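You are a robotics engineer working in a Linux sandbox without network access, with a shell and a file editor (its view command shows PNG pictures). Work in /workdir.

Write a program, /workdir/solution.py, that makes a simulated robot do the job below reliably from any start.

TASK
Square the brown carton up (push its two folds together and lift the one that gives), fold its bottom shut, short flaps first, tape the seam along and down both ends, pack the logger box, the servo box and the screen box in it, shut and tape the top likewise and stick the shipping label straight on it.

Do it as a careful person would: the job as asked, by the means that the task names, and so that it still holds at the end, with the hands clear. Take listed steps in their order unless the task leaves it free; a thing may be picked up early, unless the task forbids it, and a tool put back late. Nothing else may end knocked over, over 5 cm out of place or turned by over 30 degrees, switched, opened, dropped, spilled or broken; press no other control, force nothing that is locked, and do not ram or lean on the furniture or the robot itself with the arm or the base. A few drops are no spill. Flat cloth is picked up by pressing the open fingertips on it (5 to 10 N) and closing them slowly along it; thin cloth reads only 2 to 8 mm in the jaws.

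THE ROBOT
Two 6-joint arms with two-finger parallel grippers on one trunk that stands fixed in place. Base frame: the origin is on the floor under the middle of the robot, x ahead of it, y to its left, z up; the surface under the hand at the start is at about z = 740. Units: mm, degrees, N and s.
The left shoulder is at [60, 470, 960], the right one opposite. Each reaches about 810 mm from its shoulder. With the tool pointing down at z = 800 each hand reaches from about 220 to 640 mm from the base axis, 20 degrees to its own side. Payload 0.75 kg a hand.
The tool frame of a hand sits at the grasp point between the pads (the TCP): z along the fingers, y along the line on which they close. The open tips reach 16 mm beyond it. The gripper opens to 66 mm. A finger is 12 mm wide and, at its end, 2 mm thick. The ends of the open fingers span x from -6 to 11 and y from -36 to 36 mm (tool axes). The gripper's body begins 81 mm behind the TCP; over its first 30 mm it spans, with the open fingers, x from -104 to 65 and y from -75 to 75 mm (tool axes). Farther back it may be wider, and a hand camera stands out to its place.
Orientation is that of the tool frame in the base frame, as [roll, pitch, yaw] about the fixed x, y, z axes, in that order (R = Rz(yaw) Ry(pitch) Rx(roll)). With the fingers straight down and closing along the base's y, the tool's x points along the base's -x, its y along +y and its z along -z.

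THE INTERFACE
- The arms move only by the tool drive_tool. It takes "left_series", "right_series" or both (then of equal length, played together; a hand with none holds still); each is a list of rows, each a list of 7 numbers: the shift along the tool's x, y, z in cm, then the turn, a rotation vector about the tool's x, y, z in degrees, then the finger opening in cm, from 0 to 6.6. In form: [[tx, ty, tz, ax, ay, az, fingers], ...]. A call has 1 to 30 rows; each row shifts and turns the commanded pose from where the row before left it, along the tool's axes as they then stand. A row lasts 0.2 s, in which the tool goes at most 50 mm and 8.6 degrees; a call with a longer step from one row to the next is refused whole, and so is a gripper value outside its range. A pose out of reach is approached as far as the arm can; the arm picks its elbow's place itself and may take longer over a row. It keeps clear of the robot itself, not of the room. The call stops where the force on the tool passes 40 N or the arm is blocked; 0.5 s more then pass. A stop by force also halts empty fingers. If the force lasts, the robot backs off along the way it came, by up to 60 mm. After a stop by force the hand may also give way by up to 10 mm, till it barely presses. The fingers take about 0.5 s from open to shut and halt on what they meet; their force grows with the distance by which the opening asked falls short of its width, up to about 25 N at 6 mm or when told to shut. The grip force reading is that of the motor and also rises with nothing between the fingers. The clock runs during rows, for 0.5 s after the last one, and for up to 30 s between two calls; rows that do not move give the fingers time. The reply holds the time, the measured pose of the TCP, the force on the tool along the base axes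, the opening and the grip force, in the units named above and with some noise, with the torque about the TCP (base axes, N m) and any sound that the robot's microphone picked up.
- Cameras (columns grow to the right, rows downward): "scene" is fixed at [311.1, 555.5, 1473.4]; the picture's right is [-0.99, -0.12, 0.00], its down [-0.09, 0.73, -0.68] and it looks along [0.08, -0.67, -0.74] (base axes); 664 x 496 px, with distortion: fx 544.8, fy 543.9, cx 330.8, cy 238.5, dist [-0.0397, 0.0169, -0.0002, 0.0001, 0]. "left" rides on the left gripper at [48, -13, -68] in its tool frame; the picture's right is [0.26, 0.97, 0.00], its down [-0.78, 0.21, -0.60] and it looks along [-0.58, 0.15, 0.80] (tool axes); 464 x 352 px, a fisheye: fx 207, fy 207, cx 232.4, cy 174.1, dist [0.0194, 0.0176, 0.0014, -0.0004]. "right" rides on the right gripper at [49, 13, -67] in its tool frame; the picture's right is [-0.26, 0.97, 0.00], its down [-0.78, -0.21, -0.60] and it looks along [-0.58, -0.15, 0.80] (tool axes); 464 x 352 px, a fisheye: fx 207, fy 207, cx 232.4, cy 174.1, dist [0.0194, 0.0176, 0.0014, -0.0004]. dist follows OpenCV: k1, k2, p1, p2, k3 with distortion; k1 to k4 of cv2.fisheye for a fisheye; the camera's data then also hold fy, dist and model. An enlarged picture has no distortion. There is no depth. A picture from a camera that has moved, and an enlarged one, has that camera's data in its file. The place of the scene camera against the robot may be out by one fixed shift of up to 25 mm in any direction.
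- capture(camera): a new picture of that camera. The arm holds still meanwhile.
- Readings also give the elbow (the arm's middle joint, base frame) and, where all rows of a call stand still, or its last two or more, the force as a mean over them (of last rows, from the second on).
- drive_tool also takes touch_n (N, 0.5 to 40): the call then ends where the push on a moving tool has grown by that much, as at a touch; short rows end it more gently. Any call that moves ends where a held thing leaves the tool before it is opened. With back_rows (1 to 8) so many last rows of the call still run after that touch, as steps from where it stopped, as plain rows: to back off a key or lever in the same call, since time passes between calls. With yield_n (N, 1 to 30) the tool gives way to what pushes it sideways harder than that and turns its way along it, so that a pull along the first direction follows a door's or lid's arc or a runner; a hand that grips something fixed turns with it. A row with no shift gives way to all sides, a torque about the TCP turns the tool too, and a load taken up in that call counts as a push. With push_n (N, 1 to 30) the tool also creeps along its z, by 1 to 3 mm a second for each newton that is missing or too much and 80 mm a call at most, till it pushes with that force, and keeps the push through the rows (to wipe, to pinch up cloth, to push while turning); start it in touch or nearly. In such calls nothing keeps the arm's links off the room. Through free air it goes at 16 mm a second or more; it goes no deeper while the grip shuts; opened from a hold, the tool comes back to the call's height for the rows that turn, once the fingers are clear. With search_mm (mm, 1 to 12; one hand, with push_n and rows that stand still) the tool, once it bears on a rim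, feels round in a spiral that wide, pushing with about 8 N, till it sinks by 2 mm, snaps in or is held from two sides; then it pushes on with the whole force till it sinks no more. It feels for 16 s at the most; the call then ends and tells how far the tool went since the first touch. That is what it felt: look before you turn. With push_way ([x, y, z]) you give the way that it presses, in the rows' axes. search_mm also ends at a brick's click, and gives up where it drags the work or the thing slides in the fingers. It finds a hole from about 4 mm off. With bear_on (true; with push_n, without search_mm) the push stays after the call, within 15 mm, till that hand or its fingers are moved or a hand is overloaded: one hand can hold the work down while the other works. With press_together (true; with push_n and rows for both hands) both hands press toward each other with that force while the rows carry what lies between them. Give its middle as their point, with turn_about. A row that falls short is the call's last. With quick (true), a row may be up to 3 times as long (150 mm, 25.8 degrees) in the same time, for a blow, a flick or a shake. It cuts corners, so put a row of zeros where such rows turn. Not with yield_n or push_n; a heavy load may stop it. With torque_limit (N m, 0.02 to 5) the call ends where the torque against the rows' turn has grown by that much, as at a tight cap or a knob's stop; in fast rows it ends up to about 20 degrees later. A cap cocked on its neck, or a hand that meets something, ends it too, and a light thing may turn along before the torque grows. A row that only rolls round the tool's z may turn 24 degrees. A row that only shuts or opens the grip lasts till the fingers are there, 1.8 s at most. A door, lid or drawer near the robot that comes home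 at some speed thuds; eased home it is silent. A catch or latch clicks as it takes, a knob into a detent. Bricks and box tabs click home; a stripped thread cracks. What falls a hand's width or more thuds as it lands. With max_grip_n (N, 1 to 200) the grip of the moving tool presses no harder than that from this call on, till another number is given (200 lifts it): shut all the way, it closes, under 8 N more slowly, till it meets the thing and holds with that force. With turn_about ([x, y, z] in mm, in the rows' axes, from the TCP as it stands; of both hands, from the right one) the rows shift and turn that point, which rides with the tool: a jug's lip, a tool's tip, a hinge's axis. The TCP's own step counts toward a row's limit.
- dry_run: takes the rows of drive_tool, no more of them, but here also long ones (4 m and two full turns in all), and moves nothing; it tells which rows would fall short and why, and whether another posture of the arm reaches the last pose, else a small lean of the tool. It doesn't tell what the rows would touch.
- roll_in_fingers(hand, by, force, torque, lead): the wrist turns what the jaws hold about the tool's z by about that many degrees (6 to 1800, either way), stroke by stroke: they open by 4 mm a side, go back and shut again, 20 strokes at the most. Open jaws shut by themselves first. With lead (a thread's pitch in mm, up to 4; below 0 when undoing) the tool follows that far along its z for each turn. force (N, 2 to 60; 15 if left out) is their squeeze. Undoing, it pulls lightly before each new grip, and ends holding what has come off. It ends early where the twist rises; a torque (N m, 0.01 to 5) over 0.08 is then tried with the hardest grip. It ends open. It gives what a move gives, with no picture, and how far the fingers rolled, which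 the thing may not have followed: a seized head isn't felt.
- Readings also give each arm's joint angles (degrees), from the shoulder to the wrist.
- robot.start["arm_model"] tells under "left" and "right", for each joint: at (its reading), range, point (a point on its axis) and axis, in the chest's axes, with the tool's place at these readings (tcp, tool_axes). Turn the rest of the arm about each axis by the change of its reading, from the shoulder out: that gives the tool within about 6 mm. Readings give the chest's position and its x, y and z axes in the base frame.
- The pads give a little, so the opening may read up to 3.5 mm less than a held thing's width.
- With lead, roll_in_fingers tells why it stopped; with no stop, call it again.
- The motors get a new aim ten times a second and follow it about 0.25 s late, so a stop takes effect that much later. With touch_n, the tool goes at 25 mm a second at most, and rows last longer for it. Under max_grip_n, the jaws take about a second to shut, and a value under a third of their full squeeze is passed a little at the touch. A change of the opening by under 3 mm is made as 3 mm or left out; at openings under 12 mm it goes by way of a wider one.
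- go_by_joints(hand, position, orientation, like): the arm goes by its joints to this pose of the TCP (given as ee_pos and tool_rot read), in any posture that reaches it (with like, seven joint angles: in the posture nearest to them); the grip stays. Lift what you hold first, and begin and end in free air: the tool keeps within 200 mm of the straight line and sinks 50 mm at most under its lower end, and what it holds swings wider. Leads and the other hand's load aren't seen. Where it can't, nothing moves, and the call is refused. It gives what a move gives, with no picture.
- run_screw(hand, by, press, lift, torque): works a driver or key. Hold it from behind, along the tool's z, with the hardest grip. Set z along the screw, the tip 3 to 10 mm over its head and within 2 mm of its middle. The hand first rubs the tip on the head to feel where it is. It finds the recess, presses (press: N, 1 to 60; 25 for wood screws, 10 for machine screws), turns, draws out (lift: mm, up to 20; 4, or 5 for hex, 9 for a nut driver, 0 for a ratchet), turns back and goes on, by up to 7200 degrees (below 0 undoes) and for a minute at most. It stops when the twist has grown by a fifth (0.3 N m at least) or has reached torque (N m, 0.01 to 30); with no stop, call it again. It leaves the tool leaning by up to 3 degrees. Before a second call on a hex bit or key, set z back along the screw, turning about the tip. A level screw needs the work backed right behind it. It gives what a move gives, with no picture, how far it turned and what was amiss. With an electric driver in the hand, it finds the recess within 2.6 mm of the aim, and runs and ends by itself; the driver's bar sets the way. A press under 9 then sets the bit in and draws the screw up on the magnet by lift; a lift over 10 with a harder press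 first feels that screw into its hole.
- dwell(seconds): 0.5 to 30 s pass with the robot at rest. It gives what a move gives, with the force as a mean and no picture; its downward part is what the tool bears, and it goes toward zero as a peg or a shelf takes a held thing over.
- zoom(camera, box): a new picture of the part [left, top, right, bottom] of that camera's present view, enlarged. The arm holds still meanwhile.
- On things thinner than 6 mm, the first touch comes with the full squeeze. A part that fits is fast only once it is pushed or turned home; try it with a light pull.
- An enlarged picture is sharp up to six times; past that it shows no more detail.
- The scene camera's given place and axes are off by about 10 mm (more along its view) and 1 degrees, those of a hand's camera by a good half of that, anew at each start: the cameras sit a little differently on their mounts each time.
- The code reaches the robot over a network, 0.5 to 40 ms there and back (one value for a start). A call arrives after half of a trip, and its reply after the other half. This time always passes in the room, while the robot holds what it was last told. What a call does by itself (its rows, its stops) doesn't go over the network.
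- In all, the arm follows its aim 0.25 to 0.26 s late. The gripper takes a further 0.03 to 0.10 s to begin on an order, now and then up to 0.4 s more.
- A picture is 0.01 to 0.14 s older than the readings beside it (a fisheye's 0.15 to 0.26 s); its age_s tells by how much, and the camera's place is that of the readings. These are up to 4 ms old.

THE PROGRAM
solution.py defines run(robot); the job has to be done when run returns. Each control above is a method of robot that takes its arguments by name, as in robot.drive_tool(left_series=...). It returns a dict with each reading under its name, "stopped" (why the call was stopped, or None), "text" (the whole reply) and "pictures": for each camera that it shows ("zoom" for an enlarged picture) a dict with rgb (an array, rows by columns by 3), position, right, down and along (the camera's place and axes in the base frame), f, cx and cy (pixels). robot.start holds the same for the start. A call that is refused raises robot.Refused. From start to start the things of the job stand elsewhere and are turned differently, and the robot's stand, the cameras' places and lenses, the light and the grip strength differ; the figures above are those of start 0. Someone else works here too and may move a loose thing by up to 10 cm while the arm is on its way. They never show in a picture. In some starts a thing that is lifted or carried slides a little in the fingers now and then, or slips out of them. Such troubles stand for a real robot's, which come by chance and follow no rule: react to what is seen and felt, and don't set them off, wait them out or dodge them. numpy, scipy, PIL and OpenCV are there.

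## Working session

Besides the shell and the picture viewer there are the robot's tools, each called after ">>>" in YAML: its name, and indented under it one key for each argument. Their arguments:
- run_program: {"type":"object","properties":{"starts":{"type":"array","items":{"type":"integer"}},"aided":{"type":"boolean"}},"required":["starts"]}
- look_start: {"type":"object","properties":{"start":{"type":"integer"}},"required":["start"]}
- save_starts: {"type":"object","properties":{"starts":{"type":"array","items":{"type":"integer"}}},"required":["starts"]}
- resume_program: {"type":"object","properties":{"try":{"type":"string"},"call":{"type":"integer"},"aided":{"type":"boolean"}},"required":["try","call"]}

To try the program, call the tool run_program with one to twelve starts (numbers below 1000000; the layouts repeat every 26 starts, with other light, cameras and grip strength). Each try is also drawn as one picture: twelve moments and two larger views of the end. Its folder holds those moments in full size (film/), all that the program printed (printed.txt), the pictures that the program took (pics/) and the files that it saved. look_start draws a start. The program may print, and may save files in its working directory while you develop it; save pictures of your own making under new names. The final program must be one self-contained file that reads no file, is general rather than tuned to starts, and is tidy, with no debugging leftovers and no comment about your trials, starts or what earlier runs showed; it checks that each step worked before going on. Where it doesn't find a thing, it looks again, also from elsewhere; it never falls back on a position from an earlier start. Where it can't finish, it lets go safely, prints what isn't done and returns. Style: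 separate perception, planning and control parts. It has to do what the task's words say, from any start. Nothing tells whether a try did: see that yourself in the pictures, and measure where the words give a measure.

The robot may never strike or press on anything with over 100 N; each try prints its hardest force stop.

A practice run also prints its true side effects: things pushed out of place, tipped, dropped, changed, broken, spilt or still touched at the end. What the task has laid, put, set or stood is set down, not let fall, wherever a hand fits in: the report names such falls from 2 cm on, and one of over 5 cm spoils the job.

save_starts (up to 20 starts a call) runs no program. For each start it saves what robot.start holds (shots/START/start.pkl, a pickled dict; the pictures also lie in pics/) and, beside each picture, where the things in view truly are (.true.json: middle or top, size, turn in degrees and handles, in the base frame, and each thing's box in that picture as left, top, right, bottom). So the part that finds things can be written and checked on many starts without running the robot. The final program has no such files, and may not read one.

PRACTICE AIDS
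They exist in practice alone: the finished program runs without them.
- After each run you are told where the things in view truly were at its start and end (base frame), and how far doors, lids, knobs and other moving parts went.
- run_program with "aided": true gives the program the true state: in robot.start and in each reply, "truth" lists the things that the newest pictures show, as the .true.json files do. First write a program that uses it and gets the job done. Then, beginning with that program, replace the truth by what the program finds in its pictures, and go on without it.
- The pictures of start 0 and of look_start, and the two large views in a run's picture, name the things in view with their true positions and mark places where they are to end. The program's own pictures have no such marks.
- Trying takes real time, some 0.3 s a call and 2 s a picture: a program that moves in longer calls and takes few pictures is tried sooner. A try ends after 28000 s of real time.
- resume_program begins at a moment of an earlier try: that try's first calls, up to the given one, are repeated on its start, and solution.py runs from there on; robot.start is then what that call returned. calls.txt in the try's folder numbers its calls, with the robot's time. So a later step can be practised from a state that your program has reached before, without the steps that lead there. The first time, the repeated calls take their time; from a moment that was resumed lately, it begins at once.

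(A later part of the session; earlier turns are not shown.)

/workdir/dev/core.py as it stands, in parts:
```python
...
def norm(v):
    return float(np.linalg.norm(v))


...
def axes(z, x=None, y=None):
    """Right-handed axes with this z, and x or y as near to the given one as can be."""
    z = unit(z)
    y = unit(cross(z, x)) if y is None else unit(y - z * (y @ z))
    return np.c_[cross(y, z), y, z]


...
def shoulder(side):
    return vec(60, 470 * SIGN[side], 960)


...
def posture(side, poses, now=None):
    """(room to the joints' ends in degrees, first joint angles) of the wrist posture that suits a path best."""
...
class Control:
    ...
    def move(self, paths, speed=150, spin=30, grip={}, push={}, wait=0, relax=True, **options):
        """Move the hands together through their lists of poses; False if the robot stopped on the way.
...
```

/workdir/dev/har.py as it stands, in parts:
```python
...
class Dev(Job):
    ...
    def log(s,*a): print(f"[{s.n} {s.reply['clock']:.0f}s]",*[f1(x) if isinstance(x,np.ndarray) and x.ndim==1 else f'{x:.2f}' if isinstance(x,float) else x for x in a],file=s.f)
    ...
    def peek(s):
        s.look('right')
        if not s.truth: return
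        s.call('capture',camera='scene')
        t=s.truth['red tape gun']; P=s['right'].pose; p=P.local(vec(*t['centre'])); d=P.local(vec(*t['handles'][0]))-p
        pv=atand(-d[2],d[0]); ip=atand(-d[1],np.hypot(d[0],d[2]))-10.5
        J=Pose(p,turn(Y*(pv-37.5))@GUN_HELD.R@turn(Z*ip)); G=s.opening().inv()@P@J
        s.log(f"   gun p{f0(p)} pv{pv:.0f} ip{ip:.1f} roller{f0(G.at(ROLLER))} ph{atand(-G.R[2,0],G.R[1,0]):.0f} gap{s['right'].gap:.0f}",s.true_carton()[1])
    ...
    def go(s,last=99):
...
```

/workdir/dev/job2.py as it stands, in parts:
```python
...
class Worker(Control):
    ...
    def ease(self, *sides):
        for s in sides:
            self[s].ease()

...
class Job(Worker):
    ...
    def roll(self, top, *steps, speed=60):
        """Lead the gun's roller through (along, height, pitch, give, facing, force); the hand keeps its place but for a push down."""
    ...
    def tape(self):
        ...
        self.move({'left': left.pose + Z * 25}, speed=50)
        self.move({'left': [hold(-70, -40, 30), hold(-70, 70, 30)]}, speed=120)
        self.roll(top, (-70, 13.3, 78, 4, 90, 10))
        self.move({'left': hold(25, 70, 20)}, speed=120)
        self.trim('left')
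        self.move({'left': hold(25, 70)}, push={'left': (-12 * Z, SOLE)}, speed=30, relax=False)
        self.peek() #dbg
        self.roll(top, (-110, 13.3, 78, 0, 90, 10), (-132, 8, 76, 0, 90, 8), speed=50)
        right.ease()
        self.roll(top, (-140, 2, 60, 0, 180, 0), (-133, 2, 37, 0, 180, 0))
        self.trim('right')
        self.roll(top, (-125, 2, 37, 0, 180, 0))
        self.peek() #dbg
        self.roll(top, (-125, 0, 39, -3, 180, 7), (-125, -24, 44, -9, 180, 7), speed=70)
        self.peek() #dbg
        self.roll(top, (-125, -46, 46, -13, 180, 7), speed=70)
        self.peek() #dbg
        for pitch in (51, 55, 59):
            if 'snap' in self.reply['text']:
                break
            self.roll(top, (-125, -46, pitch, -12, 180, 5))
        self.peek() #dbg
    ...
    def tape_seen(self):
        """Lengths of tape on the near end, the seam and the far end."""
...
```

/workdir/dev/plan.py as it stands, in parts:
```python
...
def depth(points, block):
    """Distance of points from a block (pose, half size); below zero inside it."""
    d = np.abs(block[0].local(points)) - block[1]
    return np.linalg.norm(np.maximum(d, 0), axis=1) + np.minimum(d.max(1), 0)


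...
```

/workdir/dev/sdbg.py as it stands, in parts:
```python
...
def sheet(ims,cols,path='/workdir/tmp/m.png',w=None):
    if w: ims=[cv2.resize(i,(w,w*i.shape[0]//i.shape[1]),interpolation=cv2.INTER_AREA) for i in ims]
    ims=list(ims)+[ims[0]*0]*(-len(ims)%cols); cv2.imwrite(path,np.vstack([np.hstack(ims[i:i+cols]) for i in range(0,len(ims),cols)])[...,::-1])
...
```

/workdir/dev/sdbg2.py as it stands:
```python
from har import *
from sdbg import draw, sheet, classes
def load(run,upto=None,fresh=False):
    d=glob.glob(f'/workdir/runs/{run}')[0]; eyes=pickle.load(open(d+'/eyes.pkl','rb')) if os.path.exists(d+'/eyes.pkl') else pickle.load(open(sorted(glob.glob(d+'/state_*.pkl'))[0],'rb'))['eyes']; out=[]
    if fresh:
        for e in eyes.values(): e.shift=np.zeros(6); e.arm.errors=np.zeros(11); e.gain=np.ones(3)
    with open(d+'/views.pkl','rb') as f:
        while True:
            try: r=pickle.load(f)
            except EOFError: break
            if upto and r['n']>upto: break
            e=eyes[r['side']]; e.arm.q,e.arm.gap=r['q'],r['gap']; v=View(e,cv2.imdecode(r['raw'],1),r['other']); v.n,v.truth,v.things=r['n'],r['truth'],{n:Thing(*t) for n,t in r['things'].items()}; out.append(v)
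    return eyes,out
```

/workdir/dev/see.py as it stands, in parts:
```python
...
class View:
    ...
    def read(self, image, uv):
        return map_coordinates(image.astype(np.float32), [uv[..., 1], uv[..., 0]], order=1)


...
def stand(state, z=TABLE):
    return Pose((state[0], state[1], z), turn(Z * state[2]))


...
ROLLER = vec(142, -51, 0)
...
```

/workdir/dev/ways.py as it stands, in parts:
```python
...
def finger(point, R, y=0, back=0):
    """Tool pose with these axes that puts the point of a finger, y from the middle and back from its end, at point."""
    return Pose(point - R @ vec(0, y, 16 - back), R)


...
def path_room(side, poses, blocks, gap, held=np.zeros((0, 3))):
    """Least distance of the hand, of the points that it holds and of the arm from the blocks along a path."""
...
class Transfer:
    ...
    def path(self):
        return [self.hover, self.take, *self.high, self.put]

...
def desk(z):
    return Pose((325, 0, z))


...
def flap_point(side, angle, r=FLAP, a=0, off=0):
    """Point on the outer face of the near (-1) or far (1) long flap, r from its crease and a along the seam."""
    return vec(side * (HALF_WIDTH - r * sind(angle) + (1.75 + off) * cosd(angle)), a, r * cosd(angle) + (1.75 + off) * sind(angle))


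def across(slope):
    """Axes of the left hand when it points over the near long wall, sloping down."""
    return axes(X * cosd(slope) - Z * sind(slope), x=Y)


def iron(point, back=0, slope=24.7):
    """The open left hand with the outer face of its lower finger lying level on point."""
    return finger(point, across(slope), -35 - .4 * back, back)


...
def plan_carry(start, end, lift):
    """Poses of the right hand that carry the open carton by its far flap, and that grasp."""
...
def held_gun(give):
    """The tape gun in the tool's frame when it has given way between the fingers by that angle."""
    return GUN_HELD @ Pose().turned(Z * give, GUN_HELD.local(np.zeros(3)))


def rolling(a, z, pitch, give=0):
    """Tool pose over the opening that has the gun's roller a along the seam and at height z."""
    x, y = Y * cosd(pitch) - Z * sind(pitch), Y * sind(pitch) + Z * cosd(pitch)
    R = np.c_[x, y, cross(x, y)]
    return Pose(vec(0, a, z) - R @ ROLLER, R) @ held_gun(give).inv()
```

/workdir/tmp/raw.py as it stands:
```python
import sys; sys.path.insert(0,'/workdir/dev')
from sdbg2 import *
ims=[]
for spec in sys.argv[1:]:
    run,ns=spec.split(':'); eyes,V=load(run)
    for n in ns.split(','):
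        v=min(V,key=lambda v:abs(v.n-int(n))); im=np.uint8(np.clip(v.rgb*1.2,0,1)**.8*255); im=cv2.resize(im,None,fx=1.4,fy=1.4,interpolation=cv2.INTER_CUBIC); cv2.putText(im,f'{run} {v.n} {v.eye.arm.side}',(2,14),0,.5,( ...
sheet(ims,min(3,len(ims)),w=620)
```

```bash
cd /workdir && cat tmp/b2.py
```

```text
import sys; sys.path.insert(0,'/workdir/dev')
from ways import *
np.set_printoptions(precision=0,suppress=True,linewidth=200)
H=Pose((-39,17,31),turn(Y*39)@DOWN)
def gun(ip): return H@Pose().turned(Z*ip,H.local(np.zeros(3)))
def hand(top,a,z,p,ip): return top@rolling(a,z,p)@gun(ip).inv()
PL=np.array([(x,y,z) for x,y in((-1,-6.3),(-45.5,4.5),(-110,11),(-176,17),(-295,24)) for z in(-30,25)])+ROLLER
def ev(x,y,yaw,z,nearp=35):
    top=stand((x,y,yaw),z); st=[(138,-48,78,6),(125,-48,78,6),(125,0,77,6),(100,13,78,3),(-140,5,78,0),(-142,-5,nearp,-5),(-125,-48,nearp,-6),(-125,-48,50,-6),(-140,-40,50,-6)]
    P=[hand(top,*s) for s in st]; r,q=posture('right',P)
    if q is None: return None
    body=min(norm(p.at(20,43,-127)-vec(58,-488,914)) for p in P)
    plate=min(min(depth((top@rolling(*s[:3])).at(PL),ROOM[1]).min() for s in st[5:]),path_room('right',P[5:],ROOM,22))
    upright=axes(-Z,x=-Y)
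    pin=lambda angle,off=0: finger(flap_point(-1,angle,55,-40,off),across(40),-2)
    hook=lambda angle,off=0: finger(flap_point(1,angle,59,70,off),upright,18*upright[0,1])
    hold=lambda x,a,lift=0: iron(vec(x,a,2+lift))
    L=[top@p for p in(pin(45,20)+Z*100,pin(45),pin(90),hold(38,-40),hold(-70,-40,30),hold(-70,70,30),hold(25,70))]
    l,ql=posture('left',L)
    h=posture('right',[top@p for p in(hook(0,10)+Z*100,hook(0),hook(45),hook(90))])[0]
    c=posture('right',plan_carry(desk(z),top,10)[0])[0]
    w=max(norm(p.at(0,0,-HAND)-shoulder('right')) for p in P); wl=max(norm(p.at(0,0,-HAND)-shoulder('left')) for p in L)
    return np.array([r,body,plate,l,h,c,w,wl])
for z in (906,833):
  print(z,'gunroom body plate left hook carry wR wL')
  for yaw in (-50,-60,-70,-80,-90):
    best=[]
    for x in range(310,420,20):
      for y in range(-180,21,25):
        e=ev(x,y,yaw,z)
        if e is not None: best.append((min(e[0],(e[1]-194)*.7,e[2]*1.5,e[3],e[4],e[5]),x,y,e))
    for b in sorted(best,key=lambda b:-b[0])[:3]: print(yaw,round(b[0]),*b[1:])
```

```bash
cd /workdir && cat > tmp/b4.py <<'E'
import sys; sys.path.insert(0,'/workdir/dev')
from ways import *
np.set_printoptions(precision=0,suppress=True,linewidth=200)
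PL=np.array([(x,y,z) for x,y in((-1,-6.3),(-45.5,4.5),(-110,11),(-176,17),(-295,24)) for z in(-30,25)])+ROLLER
def ev(x,y,yaw,z,np_=41):
    top=stand((x,y,yaw),z); st=[(136,-48,79,0),(125,-50,78,3),(125,-2,71,11),(95,13,78,4),(-132,8,76,0),(-133,2,37,0),(-125,0,38,-4),(-125,-44,np_,-12),(-125,-44,52,-12),(-145,-44,50,0)]
    P=[top@rolling(*s) for s in st]; r,q=posture('right',P)
    if q is None: return None
    body=min(norm(p.at(20,43,-127)-vec(58,-488,914)) for p in P)
    plate=min(min(depth((p@held_gun(s[3])).at(PL),ROOM[1]).min() for p,s in zip(P[5:],st[5:])),path_room('right',P[5:],ROOM,22))
    upright=axes(-Z,x=-Y)
    pin=lambda angle,off=0: finger(flap_point(-1,angle,55,-40,off),across(40),-2)
    hook=lambda angle,off=0: finger(flap_point(1,angle,59,70,off),upright,18*upright[0,1])
    hold=lambda x,a,lift=0: iron(vec(x,a,2+lift))
    L=[top@p for p in(pin(45,20)+Z*100,pin(45),pin(90),hold(38,-40),hold(-70,-40,30),hold(-70,70,30),hold(25,70))]
    l,ql=posture('left',L)
    h=posture('right',[top@p for p in(hook(0,10)+Z*100,hook(0),hook(45),hook(90))])[0]
    c=posture('right',plan_carry(desk(z),top,10)[0])[0]
    w=max(norm(p.at(0,0,-HAND)-shoulder('right')) for p in P); wl=max(norm(p.at(0,0,-HAND)-shoulder('left')) for p in L)
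    return np.array([r,body,plate,l,h,c,w,wl])
if __name__=='__main__':
  print(ev(333,-160,-52,906),ev(335,-152,-50,906),ev(335,-103,-47,833))
  for z in (906,833):
    print(z,'gunroom body plate left hook carry wR wL')
    for yaw in (-45,-52,-60,-68,-76):
      best=[]
      for x in range(320,420,15):
        for y in range(-180,-40,15):
          e=ev(x,y,yaw,z)
          if e is not None: best.append((min(e[0],(e[1]-194)*.7,e[2]*1.5,e[3],e[4],e[5]),x,y,e))
      for b in sorted(best,key=lambda b:-b[0])[:2]: print(yaw,round(b[0]),*b[1:])
E
time python3 tmp/b4.py
```

```text
[ 12. 213.  44.  43.  20.  55. 564. 567.] [ 15. 218.  48.  49.  18.  55. 573. 563.] [ 10. 190.  30.  32.  28.  47. 583. 517.]
906 gunroom body plate left hook carry wR wL
-45 16 320 -135 [ 16. 223.  41.  57.  17.  53. 581. 552.]
-45 14 335 -150 [ 14. 226.  54.  48.  17.  55. 585. 570.]
-52 15 350 -165 [ 15. 219.  59.  37.  18.  55. 575. 577.]
-52 15 350 -150 [ 15. 224.  59.  38.  16.  55. 582. 563.]
-60 7 395 -180 [ 15. 229.  93.   7.  12.  55. 590. 596.]
-60 0 320 -135 [  8. 224.  30.   0.  21.  55. 546. 529.]
-68 9 365 -150 [  9. 238.  60.   9.  18.  55. 556. 551.]
-68 9 350 -150 [  9. 235.  47.  29.  21.  55. 543. 545.]
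-76 7 395 -165 [  7. 253.  86.  11.  17.  55. 555. 596.]
-76 0 395 -150 [ -0. 263.  86.  12.  15.  55. 560. 585.]
833 gunroom body plate left hook carry wR wL
-45 8 380 -150 [ 14. 206.  67.  23.  26.  47. 600. 579.]
-45 8 320 -60 [  8. 212.  18.  30.  18.  47. 602. 475.]
-52 7 350 -90 [  8. 204.  37.  10.  24.  47. 590. 501.]
-52 7 320 -45 [  8. 226.   7.   7.  14.  47. 593. 449.]
-60 -22 335 -150 [ -3. 163.  12.  -5.  36.  47. 527. 543.]
-60 -28 335 -165 [ -3. 154.  12.  -2.  37.  47. 520. 557.]
-68 10 395 -90 [ 10. 245.  52.  11.  16.  47. 584. 517.]
-68 8 410 -105 [  9. 238.  59.  11.   8.  47. 590. 539.]
-76 23 350 -45 [ 23. 306.  17.  34.  26.  47. 547. 472.]
-76 20 350 -60 [ 20. 292.  17.  31.  28.  47. 538. 483.]
real	0m27.964s
user	0m26.800s
sys	0m0.211s
```

```bash
cd /workdir && python3 - <<'E'
s=open('dev/job2.py').read()
a=s.index("        self.roll(top, (-125, 0, 39, -3, 180, 7)"); b=s.index("        right.ease()\n        self.move({'right': [over(-145, -44, 50)")
s=s[:a]+"""        self.roll(top, (-125, 0, 38, -4, 180, 7), (-125, -44, 40, -12, 180, 7), speed=80)
        self.peek() #dbg
        for pitch in (46, 50, 54):
            if 'snap' in self.reply['text']:
                break
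            self.roll(top, (-125, -44, pitch, -11, 180, 5))
        self.peek() #dbg
"""+s[b:]
open('dev/job2.py','w').write(s)
E
cat > solution.py <<'E'
import sys; sys.path.insert(0,'/workdir/dev')
from har import *
def run(robot):
    d=Dev(robot); d.go(10)
    if d.at==10: d.log(d.tape_seen())
E
```

```text
(no output)
```

>>> resume_program:
  try: "096_start8"
  call: 467
  aided: true

```text
start 8: the program ran to its end; ended at 709 s after 60 calls; force stops 0; side effects: none; picture: runs/102_start8/film.png
truly, at the start (base frame, mm): brown carton middle [423.0, -112.0, 742.0], turned -89.0 degrees; logger box middle [317.0, 213.0, 760.0], turned 15.0 degrees; brown carton inside top [384.0, -113.0, 818.0], turned -89.0 degrees; servo box middle [456.0, 180.0, 757.0], turned -87.0 degrees; screen box middle [608.0, 67.0, 755.0], turned -126.0 degrees; shipping label middle [612.0, -223.0, 815.0], turned -118.0 degrees; brown carton left bottom flap middle [343.0, -78.0, 748.0], turned to 0.0 degrees (shut 90.0, open 0.0); brown carton front bottom flap middle [340.0, -114.0, 742.0], turned to 0.0 degrees (shut 90.0, open 0.0); brown carton left wall middle [423.0, -77.0, 748.0], turned to 2.0 degrees (shut 90.0, open 0.0); brown carton back bottom flap middle [342.0, -263.0, 751.0], turned to 0.0 degrees (shut 90.0, open 0.0); brown carton back wall middle [426.0, -262.0, 751.0], turned to 178.0 degrees (shut 90.0, open 0.0); brown carton left top flap middle [503.0, -76.0, 748.0], turned to 0.0 degrees (shut 90.0, open 0.0); brown carton front top flap middle [507.0, -111.0, 742.0], turned to 0.0 degrees (shut 90.0, open 0.0); brown carton back top flap middle [510.0, -261.0, 751.0], turned to 0.0 degrees (shut 90.0, open 0.0); label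 feeder middle [635.0, -235.0, 777.0], turned -118.0 degrees
truly, at the end (base frame, mm): brown carton middle [284.0, -98.0, 861.0], turned -143.0 degrees; logger box middle [369.0, 459.0, 760.0], turned 88.0 degrees; brown carton inside top [331.0, -159.0, 901.0], turned -143.0 degrees; servo box middle [486.0, 400.0, 757.0], turned -100.0 degrees; screen box middle [558.0, 106.0, 765.0], turned -128.0 degrees; shipping label middle [612.0, -223.0, 815.0], turned -118.0 degrees; brown carton right bottom flap middle [273.0, -202.0, 903.0], turned to 89.8 degrees (shut 90.0, open 0.0); brown carton right wall middle [244.0, -226.0, 861.0], turned to 91.2 degrees (shut 90.0, open 0.0); brown carton left bottom flap middle [391.0, -114.0, 903.0], turned to 89.8 degrees (shut 90.0, open 0.0); brown carton left wall middle [421.0, -90.0, 861.0], turned to 91.2 degrees (shut 90.0, open 0.0); brown carton front bottom flap middle [307.0, -129.0, 907.0], turned to 89.9 degrees (shut 90.0, open 0.0); brown carton back bottom flap middle [357.0, -188.0, 907.0], turned to 90.1 degrees (shut 90.0, open 0.0); brown carton right top flap middle [243.0, -226.0, 782.0], turned to -0.0 degrees (shut 90.0, open 0.0); brown carton left top flap middle [421.0, -90.0, 782.0], turned to 0.0 degrees (shut 90.0, open 0.0); brown carton back wall middle [380.0, -218.0, 861.0], turned to 88.8 degrees (shut 90.0, open 0.0); brown carton front top flap middle [285.0, -99.0, 778.0], turned to 1.8 degrees (shut 90.0, open 0.0)
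truly, parts that move: brown carton left bottom flap turns from 90 (shut) to 0 (open) degrees: 0 at the start, 0 to 93.9 on the way, 89.8 at the end; brown carton front bottom flap turns from 90 (shut) to 0 (open) degrees: 0 at the start, 0 to 90.3 on the way, 89.9 at the end; brown carton left wall turns from 90 (shut) to 0 (open) degrees: 2 at the start, 2 to 135 on the way, 91.2 at the end; brown carton back bottom flap turns from 90 (shut) to 0 (open) degrees: 0 at the start, -1.9 to 90.3 on the way, 90.1 at the end; brown carton back wall turns from 90 (shut) to 0 (open) degrees: 178 at the start, 45 to 178 on the way, 88.8 at the end; brown carton left top flap turns from 90 (shut) to 0 (open) degrees: 0 at the start, 0 to 0 on the way, 0 at the end; brown carton front top flap turns from 90 (shut) to 0 (open) degrees: 0 at the start, -0.2 to 6 on the way, 1.8 at the end; brown carton back top flap turns from 90 (shut) to 0 (open) degrees: 0 at the start, -1.2 to 3.9 on the way, 1.4 at the end
ok | 520 calls 701s sim 88s real
```

```bash
cd /workdir; tmp/L 150 | tail -24
```

```text
[478 644s]    gun p[-34 24 31] pv41 ip8.2 roller[-13 110 14] ph73 gap24
[479 646s] >> heard: rip
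[479 646s] roll [45.0 13.3 78.0 4.0 90.0 10.0] e [4.1 -0.0 -0.8] [-0.3 -0.5 -0.5] F [4.4 14.0 4.7] gap 21.80
[482 654s] >> heard: rip, rip
[482 654s] roll [-70.0 13.3 78.0 4.0 90.0 10.0] e [0.6 -1.7 -0.6] [0.0 -0.2 -0.2] F [1.2 9.0 5.0] gap 21.80
[490 662s]    gun p[-37 16 31] pv39 ip-0.3 roller[-2 -88 15] ph82 gap22
[491 664s] >> heard: rip
[491 664s] roll [-132.0 8.0 76.0 0.0 90.0 8.0] e [-0.3 -6.7 -5.2] [-1.8 0.3 -0.4] F [1.8 9.4 -1.0] gap 21.80
[492 667s] roll [-133.0 2.0 37.0 0.0 180.0 0.0] e [-1.8 -4.7 -4.3] [-1.4 0.8 -0.6] F [2.8 4.0 -1.4] gap 21.80
[494 668s] roll [-125.0 2.0 37.0 0.0 180.0 0.0] e [2.0 2.4 2.2] [1.0 -0.6 0.3] F [-3.2 -5.1 -6.3] gap 21.80
[497 670s]    gun p[-38 16 32] pv39 ip-0.5 roller[-4 -124 2] ph37 gap22
[498 671s] >> heard: rip
[498 671s] roll [-125.0 -44.0 40.0 -12.0 180.0 7.0] e [0.1 0.6 -0.9] [-0.3 0.4 -0.2] F [-1.0 -3.6 0.8] gap 25.10
[501 672s]    gun p[-43 5 27] pv31 ip-12.6 roller[20 -129 -46] ph41 gap25
[502 673s] >> heard: snap
[502 673s] roll [-125.0 -44.0 46.0 -11.0 180.0 5.0] e [1.6 1.9 1.9] [0.8 -0.4 0.1] F [-1.8 -9.5 -6.6] gap 25.00
[505 674s]    gun p[-43 4 28] pv32 ip-12.7 roller[20 -130 -45] ph47 gap25
[509 682s] SAVED 9 call 509
[509 682s] ===== putting the tape gun back
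[514 690s]    gun p[-38 15 32] pv40 ip-5.2 roller[530 74 -128] ph50 gap23
[520 701s]   see tape gun [574.2 -476.7 1.2] share 0.76 err [2.2 -0.7 1.2] z769 t0
[520 701s] SAVED 10 call 520
[527 709s] tape ........#############################################################
[527 709s] (np.int64(21), np.int64(227), np.int64(57))
```

```bash
cd /workdir && cat tmp/crop.py; python3 tmp/crop.py 102_start8
```

```text
"""crop.py RUN: enlarged ends of the carton in the last two views"""
import sys; sys.path.insert(0,'/workdir/dev')
from sdbg2 import *
ims=[]
for run in sys.argv[1:]:
  run,*ns=run.split(':'); eyes,V=load(run)
  for v in ([v for v in V if str(v.n) in ns] or V[-2:]):
    c=v.things['carton']; top=stand(c.state,c.level+45.5); a=-113 if v.eye.arm.side=='right' else 113
    u=v.pixels(top.at(0,a,0)).astype(int); im=np.uint8(np.clip(v.rgb*1.2,0,1)**.8*255); im=np.pad(im,((80,80),(80,80),(0,0)))[u[1]+20:u[1]+140,u[0]:u[0]+160]
    ims.append(cv2.resize(im,None,fx=4,fy=4,interpolation=cv2.INTER_CUBIC))
sheet(ims,2)
```

View /workdir/tmp/m.png

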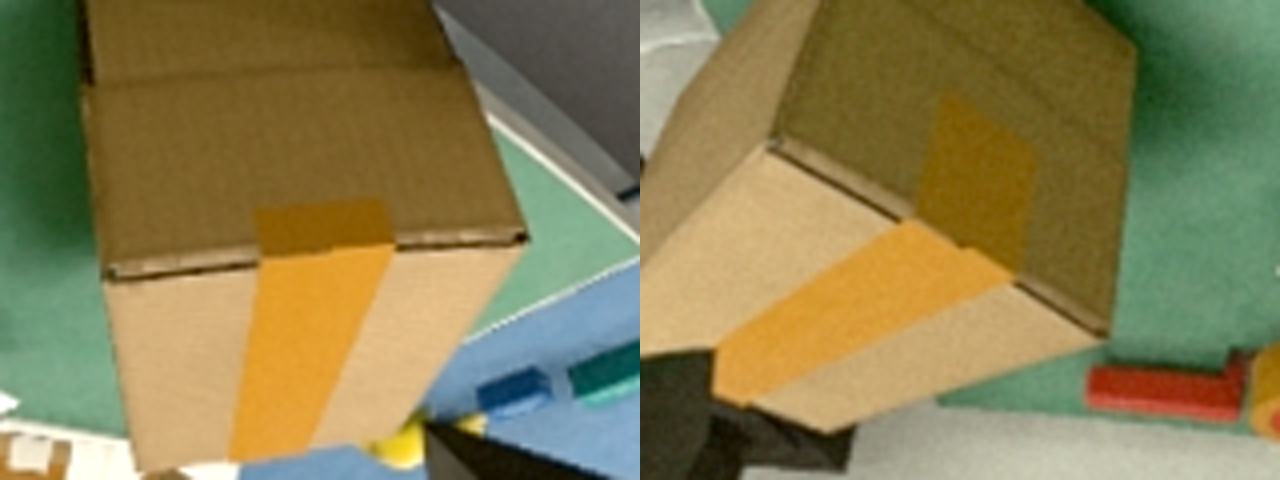

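```bash
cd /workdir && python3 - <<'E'
s=open('dev/job2.py').read()
s=s.replace("(-125, -44, 40, -12, 180, 7), speed=80)","(-125, -68, 40, -12, 180, 7), speed=70)").replace("(-125, -44, pitch, -11, 180, 5)","(-125, -68, pitch, -11, 180, 5)").replace("over(-145, -44, 50)","over(-145, -66, 45)")
open('dev/job2.py','w').write(s)
s=open('tmp/b4.py').read().replace('-44,','-68,').replace('(-125,-68,52,-12),(-145,-68,50,0)','(-125,-68,50,-12),(-145,-66,45,0)').replace('(-45,-52,-60,-68,-76)','(-45,-52,-60,-68,-76,-84,-92)').replace('range(-180,-40,15)','range(-180,20,15)')
open('tmp/b4.py','w').write(s)
E
python3 tmp/b4.py
```

```text
[ 10. 193.  36.  43.  20.  55. 564. 567.] [ 12. 198.  41.  49.  18.  55. 573. 563.] [  8. 178.  15.  32.  28.  47. 583. 517.]
906 gunroom body plate left hook carry wR wL
-45 13 350 -165 [ 13. 212.  62.  35.  16.  55. 590. 589.]
-45 13 350 -150 [ 17. 216.  62.  46.  13.  55. 597. 574.]
-52 12 380 -180 [ 18. 212.  77.  13.  13.  55. 594. 600.]
-52 12 350 -135 [ 12. 211.  53.  42.  12.  55. 589. 548.]
-60 7 395 -180 [ 12. 210.  81.   7.  12.  55. 590. 596.]
-60 0 320 -135 [  4. 205.  15.   0.  21.  55. 546. 529.]
-68 5 365 -150 [  5. 220.  53.   9.  18.  55. 556. 551.]
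-68 4 350 -165 [  4. 207.  40.  11.  22.  54. 538. 559.]
-76 -202 395 -165 [-202.  236.   73.   11.   17.   55.  555.  596.]
-76 -205 380 -105 [-205.  279.   61.   16.   -1.   54.  565.  541.]
-84 -230 395 -105 [-230.  312.   72.   28.    3.   53.  554.  571.]
-84 -232 395 -120 [-232.  299.   72.   26.   13.   53.  548.  582.]
-92 -250 410 -105 [-250.  349.   86.    5.    8.   51.  543.  603.]
-92 -250 380 -135 [-250.  321.   62.   -0.   22.   50.  508.  604.]
833 gunroom body plate left hook carry wR wL
-45 4 320 -60 [  8. 200.  12.  30.  18.  47. 602. 475.]
-45 0 335 -75 [ -0. 198.  17.  31.  20.  47. 604. 494.]
-52 7 320 -45 [  7. 216.   4.   7.  14.  47. 593. 449.]
-52 6 335 -60 [  7. 209.  12.   6.  16.  47. 595. 468.]
-60 -42 350 -180 [ -2. 134.  13.  -4.  37.  47. 527. 576.]
-60 -212 410 -150 [   8.  188.   37. -212.   24.   47.  592.  571.]
-68 8 395 -90 [  8. 235.  31.  11.  16.  47. 584. 517.]
-68 8 410 -105 [  8. 228.  35.  11.   8.  47. 590. 539.]
-76 19 365 -45 [ 20. 299.  13.  35.  22.  47. 558. 482.]
-76 19 365 -60 [ 19. 285.  13.  33.  25.  47. 551. 493.]
-84 25 395 -75 [ 25. 310.  27.  41.  26.  47. 543. 545.]
-84 22 395 -60 [ 28. 324.  27.  43.  22.  47. 551. 534.]
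-92 -1 410 -90 [ -1. 337.  35.  13.  28.  47. 524. 588.]
-92 -2 410 -105 [  2. 322.  35.  -2.  30.  47. 518. 599.]
```

>>> resume_program:
  try: "096_start8"
  call: 467
  aided: true

```text
start 8: the program ran to its end; ended at 712 s after 62 calls; force stops 0; side effects: none; picture: runs/103_start8/film.png
truly, at the start (base frame, mm): brown carton middle [423.0, -112.0, 742.0], turned -89.0 degrees; logger box middle [317.0, 213.0, 760.0], turned 15.0 degrees; brown carton inside top [384.0, -113.0, 818.0], turned -89.0 degrees; servo box middle [456.0, 180.0, 757.0], turned -87.0 degrees; screen box middle [608.0, 67.0, 755.0], turned -126.0 degrees; shipping label middle [612.0, -223.0, 815.0], turned -118.0 degrees; brown carton left bottom flap middle [343.0, -78.0, 748.0], turned to 0.0 degrees (shut 90.0, open 0.0); brown carton front bottom flap middle [340.0, -114.0, 742.0], turned to 0.0 degrees (shut 90.0, open 0.0); brown carton left wall middle [423.0, -77.0, 748.0], turned to 2.0 degrees (shut 90.0, open 0.0); brown carton back bottom flap middle [342.0, -263.0, 751.0], turned to 0.0 degrees (shut 90.0, open 0.0); brown carton back wall middle [426.0, -262.0, 751.0], turned to 178.0 degrees (shut 90.0, open 0.0); brown carton left top flap middle [503.0, -76.0, 748.0], turned to 0.0 degrees (shut 90.0, open 0.0); brown carton front top flap middle [507.0, -111.0, 742.0], turned to 0.0 degrees (shut 90.0, open 0.0); brown carton back top flap middle [510.0, -261.0, 751.0], turned to 0.0 degrees (shut 90.0, open 0.0); label feeder middle [635.0, -235.0, 777.0], turned -118.0 degrees
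truly, at the end (base frame, mm): brown carton middle [285.0, -99.0, 861.0], turned -142.0 degrees; logger box middle [369.0, 459.0, 760.0], turned 88.0 degrees; brown carton inside top [331.0, -160.0, 901.0], turned -142.0 degrees; servo box middle [486.0, 400.0, 757.0], turned -100.0 degrees; screen box middle [558.0, 106.0, 765.0], turned -128.0 degrees; shipping label middle [612.0, -223.0, 815.0], turned -118.0 degrees; brown carton right bottom flap middle [274.0, -203.0, 903.0], turned to 90.0 degrees (shut 90.0, open 0.0); brown carton right wall middle [244.0, -227.0, 861.0], turned to 91.2 degrees (shut 90.0, open 0.0); brown carton left bottom flap middle [392.0, -115.0, 903.0], turned to 90.0 degrees (shut 90.0, open 0.0); brown carton left wall middle [422.0, -91.0, 861.0], turned to 91.2 degrees (shut 90.0, open 0.0); brown carton front bottom flap middle [308.0, -129.0, 907.0], turned to 90.0 degrees (shut 90.0, open 0.0); brown carton back bottom flap middle [358.0, -189.0, 907.0], turned to 90.3 degrees (shut 90.0, open 0.0); brown carton right top flap middle [244.0, -227.0, 782.0], turned to -0.0 degrees (shut 90.0, open 0.0); brown carton left top flap middle [422.0, -91.0, 782.0], turned to 0.0 degrees (shut 90.0, open 0.0); brown carton back wall middle [381.0, -219.0, 861.0], turned to 88.8 degrees (shut 90.0, open 0.0); brown carton front top flap middle [286.0, -100.0, 778.0], turned to 2.2 degrees (shut 90.0, open 0.0)
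truly, parts that move: brown carton left bottom flap turns from 90 (shut) to 0 (open) degrees: 0 at the start, 0 to 90 on the way, 90 at the end; brown carton front bottom flap turns from 90 (shut) to 0 (open) degrees: 0 at the start, 0 to 90 on the way, 90 at the end; brown carton left wall turns from 90 (shut) to 0 (open) degrees: 2 at the start, 2 to 91.2 on the way, 91.2 at the end; brown carton back bottom flap turns from 90 (shut) to 0 (open) degrees: 0 at the start, 0 to 90.3 on the way, 90.3 at the end; brown carton back wall turns from 90 (shut) to 0 (open) degrees: 178 at the start, 88.8 to 178 on the way, 88.8 at the end; brown carton left top flap turns from 90 (shut) to 0 (open) degrees: 0 at the start, 0 to 0 on the way, 0 at the end; brown carton front top flap turns from 90 (shut) to 0 (open) degrees: 0 at the start, 0 to 4 on the way, 2.2 at the end; brown carton back top flap turns from 90 (shut) to 0 (open) degrees: 0 at the start, 0 to 1.6 on the way, 1.6 at the end
ok | 522 calls 704s sim 108s real
```

```bash
cd /workdir; tmp/L 150 | tail -16
```

```text
[493 668s] roll [-133.0 2.0 37.0 0.0 180.0 0.0] e [-0.9 -3.9 -5.0] [-1.4 0.8 -0.3] F [2.0 2.5 -1.0] gap 21.80
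[496 671s] roll [-125.0 2.0 37.0 0.0 180.0 0.0] e [0.8 0.4 0.7] [0.4 0.1 -0.0] F [-2.8 -6.8 -8.4] gap 21.80
[499 672s]    gun p[-38 15 32] pv39 ip-1.0 roller[-4 -127 0] ph38 gap22
[500 674s] >> heard: rip
[500 674s] roll [-125.0 -68.0 40.0 -12.0 180.0 7.0] e [0.5 0.5 0.7] [-0.3 0.5 -0.5] F [-0.1 -4.7 2.2] gap 25.10
[503 675s]    gun p[-43 4 27] pv32 ip-12.7 roller[19 -129 -71] ph41 gap25
[504 676s] >> heard: snap
[504 676s] roll [-125.0 -68.0 46.0 -11.0 180.0 5.0] e [0.3 2.3 1.3] [0.8 -0.3 0.3] F [-1.0 -9.4 -5.7] gap 25.20
[507 677s]    gun p[-43 4 27] pv31 ip-12.7 roller[20 -130 -70] ph47 gap25
[511 684s] SAVED 9 call 511
[511 684s] ===== putting the tape gun back
[516 693s]    gun p[-39 15 31] pv40 ip-5.8 roller[533 75 -126] ph50 gap23
[522 704s]   see tape gun [576.0 -477.2 1.0] share 0.73 err [2.0 -0.2 1.0] z769 t0
[522 704s] SAVED 10 call 522
[529 712s] tape ........################################################.#########...
[529 712s] (np.int64(21), np.int64(225), np.int64(42))
```

```bash
cd /workdir && sed -i 's/Pose().turned(Z \* give, GUN_HELD.local(np.zeros(3)))/Pose().turned((Z - X * .55) * give, GUN_HELD.local(np.zeros(3)))/' dev/ways.py && grep -n "turned((Z" dev/ways.py && python3 - <<'E'
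import sys; sys.path.insert(0,'/workdir/tmp')
from b4 import *
print(ev(333,-160,-52,906,40))
E
```

```text
219:    return GUN_HELD @ Pose().turned((Z - X * .55) * give, GUN_HELD.local(np.zeros(3)))
[ 12. 198.  36.  43.  20.  55. 564. 567.]
```

>>> resume_program:
  try: "096_start8"
  call: 467
  aided: true

```text
start 8: the program ran to its end; ended at 714 s after 64 calls; force stops 0; side effects: none; picture: runs/104_start8/film.png
truly, at the start (base frame, mm): brown carton middle [423.0, -112.0, 742.0], turned -89.0 degrees; logger box middle [317.0, 213.0, 760.0], turned 15.0 degrees; brown carton inside top [384.0, -113.0, 818.0], turned -89.0 degrees; servo box middle [456.0, 180.0, 757.0], turned -87.0 degrees; screen box middle [608.0, 67.0, 755.0], turned -126.0 degrees; shipping label middle [612.0, -223.0, 815.0], turned -118.0 degrees; brown carton left bottom flap middle [343.0, -78.0, 748.0], turned to 0.0 degrees (shut 90.0, open 0.0); brown carton front bottom flap middle [340.0, -114.0, 742.0], turned to 0.0 degrees (shut 90.0, open 0.0); brown carton left wall middle [423.0, -77.0, 748.0], turned to 2.0 degrees (shut 90.0, open 0.0); brown carton back bottom flap middle [342.0, -263.0, 751.0], turned to 0.0 degrees (shut 90.0, open 0.0); brown carton back wall middle [426.0, -262.0, 751.0], turned to 178.0 degrees (shut 90.0, open 0.0); brown carton left top flap middle [503.0, -76.0, 748.0], turned to 0.0 degrees (shut 90.0, open 0.0); brown carton front top flap middle [507.0, -111.0, 742.0], turned to 0.0 degrees (shut 90.0, open 0.0); brown carton back top flap middle [510.0, -261.0, 751.0], turned to 0.0 degrees (shut 90.0, open 0.0); label feeder middle [635.0, -235.0, 777.0], turned -118.0 degrees
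truly, at the end (base frame, mm): brown carton middle [295.0, -92.0, 861.0], turned -141.0 degrees; logger box middle [369.0, 459.0, 760.0], turned 88.0 degrees; brown carton inside top [343.0, -152.0, 901.0], turned -141.0 degrees; servo box middle [486.0, 400.0, 757.0], turned -100.0 degrees; screen box middle [558.0, 106.0, 765.0], turned -128.0 degrees; shipping label middle [612.0, -223.0, 815.0], turned -118.0 degrees; brown carton left bottom flap middle [402.0, -106.0, 903.0], turned to 89.9 degrees (shut 90.0, open 0.0); brown carton left wall middle [431.0, -81.0, 861.0], turned to 91.1 degrees (shut 90.0, open 0.0); brown carton right wall middle [257.0, -221.0, 861.0], turned to 91.1 degrees (shut 90.0, open 0.0); brown carton right bottom flap middle [286.0, -196.0, 903.0], turned to 89.9 degrees (shut 90.0, open 0.0); brown carton front bottom flap middle [319.0, -122.0, 907.0], turned to 89.9 degrees (shut 90.0, open 0.0); brown carton back bottom flap middle [369.0, -180.0, 907.0], turned to 90.2 degrees (shut 90.0, open 0.0); brown carton left top flap middle [431.0, -81.0, 782.0], turned to 0.0 degrees (shut 90.0, open 0.0); brown carton right top flap middle [257.0, -221.0, 782.0], turned to -0.0 degrees (shut 90.0, open 0.0); brown carton back wall middle [393.0, -210.0, 861.0], turned to 88.9 degrees (shut 90.0, open 0.0); brown carton front top flap middle [296.0, -93.0, 778.0], turned to 2.3 degrees (shut 90.0, open 0.0)
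truly, parts that move: brown carton left bottom flap turns from 90 (shut) to 0 (open) degrees: 0 at the start, 0 to 89.9 on the way, 89.9 at the end; brown carton front bottom flap turns from 90 (shut) to 0 (open) degrees: 0 at the start, 0 to 89.9 on the way, 89.9 at the end; brown carton left wall turns from 90 (shut) to 0 (open) degrees: 2 at the start, 2 to 91.2 on the way, 91.1 at the end; brown carton back bottom flap turns from 90 (shut) to 0 (open) degrees: 0 at the start, 0 to 90.2 on the way, 90.2 at the end; brown carton back wall turns from 90 (shut) to 0 (open) degrees: 178 at the start, 88.8 to 178 on the way, 88.9 at the end; brown carton left top flap turns from 90 (shut) to 0 (open) degrees: 0 at the start, 0 to 0 on the way, 0 at the end; brown carton front top flap turns from 90 (shut) to 0 (open) degrees: 0 at the start, 0 to 4 on the way, 2.3 at the end; brown carton back top flap turns from 90 (shut) to 0 (open) degrees: 0 at the start, 0 to 0.2 on the way, 0.2 at the end
ok | 524 calls 706s sim 106s real
```

```bash
cd /workdir; tmp/L 150 | tail -32
```

```text
[467 629s] resumed /workdir/runs/096_start8/key_8.pkl 0.07
[467 629s] ===== taping the bottom
[473 640s]    gun p[-35 16 30] pv40 ip-1.1 roller[-7 133 -43] ph80 gap22
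[474 641s] roll [125.0 -50.0 78.0 0.0 0.0 0.0] e [1.1 3.0 1.0] [0.9 -0.2 0.4] F [4.4 22.8 -2.3] gap 21.80
[475 644s] >> heard: rip, rip
[475 644s] roll [95.0 13.3 78.0 4.0 90.0 10.0] e [2.1 4.6 -8.0] [0.5 -0.7 1.0] F [-3.2 -13.0 -7.9] gap 24.50
[478 645s]    gun p[-33 25 31] pv42 ip9.5 roller[-14 118 9] ph72 gap24
[479 646s] >> heard: rip
[479 646s] roll [45.0 13.3 78.0 4.0 90.0 10.0] e [1.7 -1.4 -0.6] [-0.0 -0.2 -0.4] F [3.0 14.9 4.5] gap 21.80
[482 654s] >> heard: rip, rip
[482 654s] roll [-70.0 13.3 78.0 4.0 90.0 10.0] e [-0.8 -2.6 -0.1] [-0.2 0.1 -0.1] F [1.7 9.3 3.0] gap 21.80
[489 660s]    gun p[-38 17 30] pv38 ip0.2 roller[-3 -87 14] ph82 gap22
[490 662s] >> heard: rip
[490 662s] roll [-132.0 8.0 76.0 0.0 90.0 8.0] e [0.0 -7.3 -2.7] [-1.9 0.1 -0.3] F [1.3 8.7 -1.2] gap 21.80
[491 665s] roll [-133.0 2.0 37.0 0.0 180.0 0.0] e [-1.5 -3.9 -5.0] [-1.3 0.8 -0.6] F [1.0 4.1 -0.1] gap 21.80
[494 668s] roll [-125.0 2.0 37.0 0.0 180.0 0.0] e [0.0 0.4 1.4] [0.2 -0.3 0.1] F [-1.8 -4.5 -9.3] gap 21.80
[497 670s]    gun p[-39 15 31] pv38 ip-0.8 roller[-1 -127 1] ph38 gap22
[498 671s] roll [-125.0 -68.0 40.0 -12.0 180.0 7.0] e [2.2 7.6 9.6] [2.4 -0.9 0.0] F [1.0 -0.4 0.4] gap 22.00
[501 672s]    gun p[-26 16 10] pv17 ip-1.1 roller[62 -117 -13] ph24 gap22
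[502 674s] roll [-125.0 -68.0 46.0 -11.0 180.0 5.0] e [2.5 3.3 2.4] [0.9 -0.4 -0.2] F [-1.0 -6.4 -6.8] gap 21.90
[503 675s] roll [-125.0 -68.0 50.0 -11.0 180.0 5.0] e [1.4 1.4 1.5] [0.3 -0.1 -0.2] F [-2.7 -6.1 -8.3] gap 21.90
[504 676s] >> heard: snap
[504 676s] roll [-125.0 -68.0 54.0 -11.0 180.0 5.0] e [-0.0 1.2 0.4] [0.3 -0.1 0.5] F [-1.9 -6.2 -6.8] gap 21.90
[507 677s]    gun p[-26 16 10] pv18 ip-1.3 roller[57 -113 -25] ph42 gap22
[511 684s] SAVED 9 call 511
[511 684s] ===== putting the tape gun back
[518 695s]    gun p[-26 19 18] pv39 ip-0.4 roller[514 76 -119] ph47 gap22
[524 706s]   see tape gun [565.3 -466.2 -2.4] share 0.57 err [3.3 -0.2 1.6] z769 t0
[524 706s] SAVED 10 call 524
[531 714s] tape .............########################################################
[531 714s] (np.int64(0), np.int64(221), np.int64(57))
```

```bash
cd /workdir && python3 - <<'E'
s=open('dev/job2.py').read()
s=s.replace("(-133, 2, 37, 0, 180, 0))","(-133, -7, 37, 0, 180, 0))").replace("(-125, 2, 37, 0, 180, 0))","(-125, -7, 37, 0, 180, 0))").replace("(-125, 0, 38, -4, 180, 7)","(-125, -10, 38, -4, 180, 7)")
open('dev/job2.py','w').write(s)
E
```

```text
(no output)
```

>>> resume_program:
  try: "096_start8"
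  call: 467
  aided: true

```text
start 8: the program ran to its end; ended at 716 s after 66 calls; force stops 0; side effects: none; picture: runs/105_start8/film.png
truly, at the start (base frame, mm): brown carton middle [423.0, -112.0, 742.0], turned -89.0 degrees; logger box middle [317.0, 213.0, 760.0], turned 15.0 degrees; brown carton inside top [384.0, -113.0, 818.0], turned -89.0 degrees; servo box middle [456.0, 180.0, 757.0], turned -87.0 degrees; screen box middle [608.0, 67.0, 755.0], turned -126.0 degrees; shipping label middle [612.0, -223.0, 815.0], turned -118.0 degrees; brown carton left bottom flap middle [343.0, -78.0, 748.0], turned to 0.0 degrees (shut 90.0, open 0.0); brown carton front bottom flap middle [340.0, -114.0, 742.0], turned to 0.0 degrees (shut 90.0, open 0.0); brown carton left wall middle [423.0, -77.0, 748.0], turned to 2.0 degrees (shut 90.0, open 0.0); brown carton back bottom flap middle [342.0, -263.0, 751.0], turned to 0.0 degrees (shut 90.0, open 0.0); brown carton back wall middle [426.0, -262.0, 751.0], turned to 178.0 degrees (shut 90.0, open 0.0); brown carton left top flap middle [503.0, -76.0, 748.0], turned to 0.0 degrees (shut 90.0, open 0.0); brown carton front top flap middle [507.0, -111.0, 742.0], turned to 0.0 degrees (shut 90.0, open 0.0); brown carton back top flap middle [510.0, -261.0, 751.0], turned to 0.0 degrees (shut 90.0, open 0.0); label feeder middle [635.0, -235.0, 777.0], turned -118.0 degrees
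truly, at the end (base frame, mm): brown carton middle [287.0, -101.0, 861.0], turned -139.0 degrees; logger box middle [369.0, 459.0, 760.0], turned 88.0 degrees; brown carton inside top [337.0, -159.0, 901.0], turned -139.0 degrees; servo box middle [486.0, 400.0, 757.0], turned -100.0 degrees; screen box middle [558.0, 106.0, 765.0], turned -128.0 degrees; shipping label middle [612.0, -223.0, 815.0], turned -118.0 degrees; brown carton left bottom flap middle [394.0, -111.0, 903.0], turned to 89.9 degrees (shut 90.0, open 0.0); brown carton right wall middle [253.0, -231.0, 861.0], turned to 91.2 degrees (shut 90.0, open 0.0); brown carton right bottom flap middle [282.0, -206.0, 903.0], turned to 89.9 degrees (shut 90.0, open 0.0); brown carton left wall middle [423.0, -85.0, 861.0], turned to 91.2 degrees (shut 90.0, open 0.0); brown carton front bottom flap middle [312.0, -130.0, 907.0], turned to 90.1 degrees (shut 90.0, open 0.0); brown carton back bottom flap middle [364.0, -186.0, 907.0], turned to 90.2 degrees (shut 90.0, open 0.0); brown carton right top flap middle [253.0, -231.0, 782.0], turned to -0.0 degrees (shut 90.0, open 0.0); brown carton left top flap middle [423.0, -85.0, 782.0], turned to 0.0 degrees (shut 90.0, open 0.0); brown carton back wall middle [389.0, -215.0, 861.0], turned to 88.8 degrees (shut 90.0, open 0.0); brown carton front top flap middle [287.0, -102.0, 778.0], turned to 1.3 degrees (shut 90.0, open 0.0)
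truly, parts that move: brown carton left bottom flap turns from 90 (shut) to 0 (open) degrees: 0 at the start, 0 to 90 on the way, 89.9 at the end; brown carton front bottom flap turns from 90 (shut) to 0 (open) degrees: 0 at the start, 0 to 90.1 on the way, 90.1 at the end; brown carton left wall turns from 90 (shut) to 0 (open) degrees: 2 at the start, 2 to 91.2 on the way, 91.2 at the end; brown carton back bottom flap turns from 90 (shut) to 0 (open) degrees: 0 at the start, 0 to 90.3 on the way, 90.2 at the end; brown carton back wall turns from 90 (shut) to 0 (open) degrees: 178 at the start, 88.8 to 178 on the way, 88.8 at the end; brown carton left top flap turns from 90 (shut) to 0 (open) degrees: 0 at the start, 0 to 0 on the way, 0 at the end; brown carton front top flap turns from 90 (shut) to 0 (open) degrees: 0 at the start, 0 to 4.5 on the way, 1.3 at the end; brown carton back top flap turns from 90 (shut) to 0 (open) degrees: 0 at the start, -0.8 to 0 on the way, -0.8 at the end
ok | 526 calls 708s sim 103s real
```

```bash
cd /workdir; tmp/L 150 | tail -18
```

```text
[494 669s] roll [-133.0 -7.0 37.0 0.0 180.0 0.0] e [-1.4 -4.8 -4.9] [-1.2 0.8 -0.5] F [2.6 3.1 -0.4] gap 21.80
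[497 672s] >> heard: rip
[497 672s] roll [-125.0 -7.0 37.0 0.0 180.0 0.0] e [-0.6 -2.0 -1.8] [-0.5 -0.1 0.3] F [-3.9 -7.2 -8.1] gap 21.80
[500 673s]    gun p[-39 16 32] pv39 ip0.3 roller[-6 -127 -10] ph37 gap22
[501 675s] >> heard: rip
[501 675s] roll [-125.0 -68.0 40.0 -12.0 180.0 7.0] e [0.8 0.3 -1.0] [-0.3 0.4 -0.2] F [1.7 -5.1 1.1] gap 24.80
[504 676s]    gun p[-42 6 32] pv37 ip-11.6 roller[9 -123 -69] ph40 gap25
[505 677s] roll [-125.0 -68.0 46.0 -11.0 180.0 5.0] e [2.1 2.6 3.0] [0.9 -0.5 -0.1] F [-2.1 -8.2 -7.2] gap 24.80
[506 678s] >> heard: snap
[506 678s] roll [-125.0 -68.0 50.0 -11.0 180.0 5.0] e [-5.8 0.6 3.0] [0.6 -0.0 1.0] F [-1.0 -16.8 -0.6] gap 25.20
[509 679s]    gun p[-43 4 29] pv35 ip-12.3 roller[11 -128 -68] ph51 gap25
[513 687s] SAVED 9 call 513
[513 687s] ===== putting the tape gun back
[520 697s]    gun p[-41 15 31] pv40 ip-6.2 roller[536 73 -126] ph50 gap23
[526 708s]   see tape gun [575.3 -479.2 0.9] share 0.69 err [2.3 -0.2 0.9] z769 t0
[526 708s] SAVED 10 call 526
[533 716s] tape ############.##########............##################################
[533 716s] (np.int64(57), np.int64(166), np.int64(57))
```

```bash
cd /workdir && tmp/L 150 | head -16; python3 tmp/raw.py 105_start8:530,533 2>&1 | tail -3; python3 - <<'E'
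import sys; sys.path.insert(0,'/workdir/dev')
from sdbg2 import *
eyes,V=load('105_start8'); print([v.n for v in V])
sheet([cv2.resize(v.raw,None,fx=1.5,fy=1.5) for v in V[-2:]],2)
E
```

```text
[467 629s] resumed /workdir/runs/096_start8/key_8.pkl 0.07
[467 629s] ===== taping the bottom
[475 642s]    gun p[-35 17 30] pv39 ip-0.6 roller[-8 133 -42] ph79 gap22
[476 643s] roll [125.0 -50.0 78.0 0.0 0.0 0.0] e [-1.5 2.7 4.3] [1.0 -0.2 0.4] F [4.2 21.9 -1.8] gap 21.80
[477 646s] >> heard: rip, rip
[477 646s] roll [95.0 13.3 78.0 4.0 90.0 10.0] e [-0.0 3.5 -1.8] [0.9 -0.3 1.2] F [-2.2 -12.6 -3.2] gap 23.70
[480 647s]    gun p[-33 23 31] pv42 ip6.7 roller[-15 107 15] ph74 gap24
[481 648s] >> heard: rip
[481 648s] roll [45.0 13.3 78.0 4.0 90.0 10.0] e [4.5 -2.0 -0.8] [-0.2 -0.6 -0.4] F [2.9 14.2 4.5] gap 21.80
[484 656s] >> heard: rip, snap, rip
[484 656s] roll [-70.0 13.3 78.0 4.0 90.0 10.0] e [0.9 -2.6 -0.1] [-0.6 0.0 -0.4] F [2.1 10.9 1.2] gap 21.80
[492 664s]    gun p[-38 17 30] pv39 ip0.4 roller[-5 -86 14] ph82 gap22
[493 666s] >> heard: rip
[493 666s] roll [-132.0 8.0 76.0 0.0 90.0 8.0] e [-0.5 -6.5 -2.7] [-1.4 0.1 -0.3] F [1.2 8.8 -0.8] gap 21.80
[494 669s] roll [-133.0 -7.0 37.0 0.0 180.0 0.0] e [-1.4 -4.8 -4.9] [-1.2 0.8 -0.5] F [2.6 3.1 -0.4] gap 21.80
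[497 672s] >> heard: rip
[474, 479, 491, 499, 503, 508, 519, 526, 530, 533]
```

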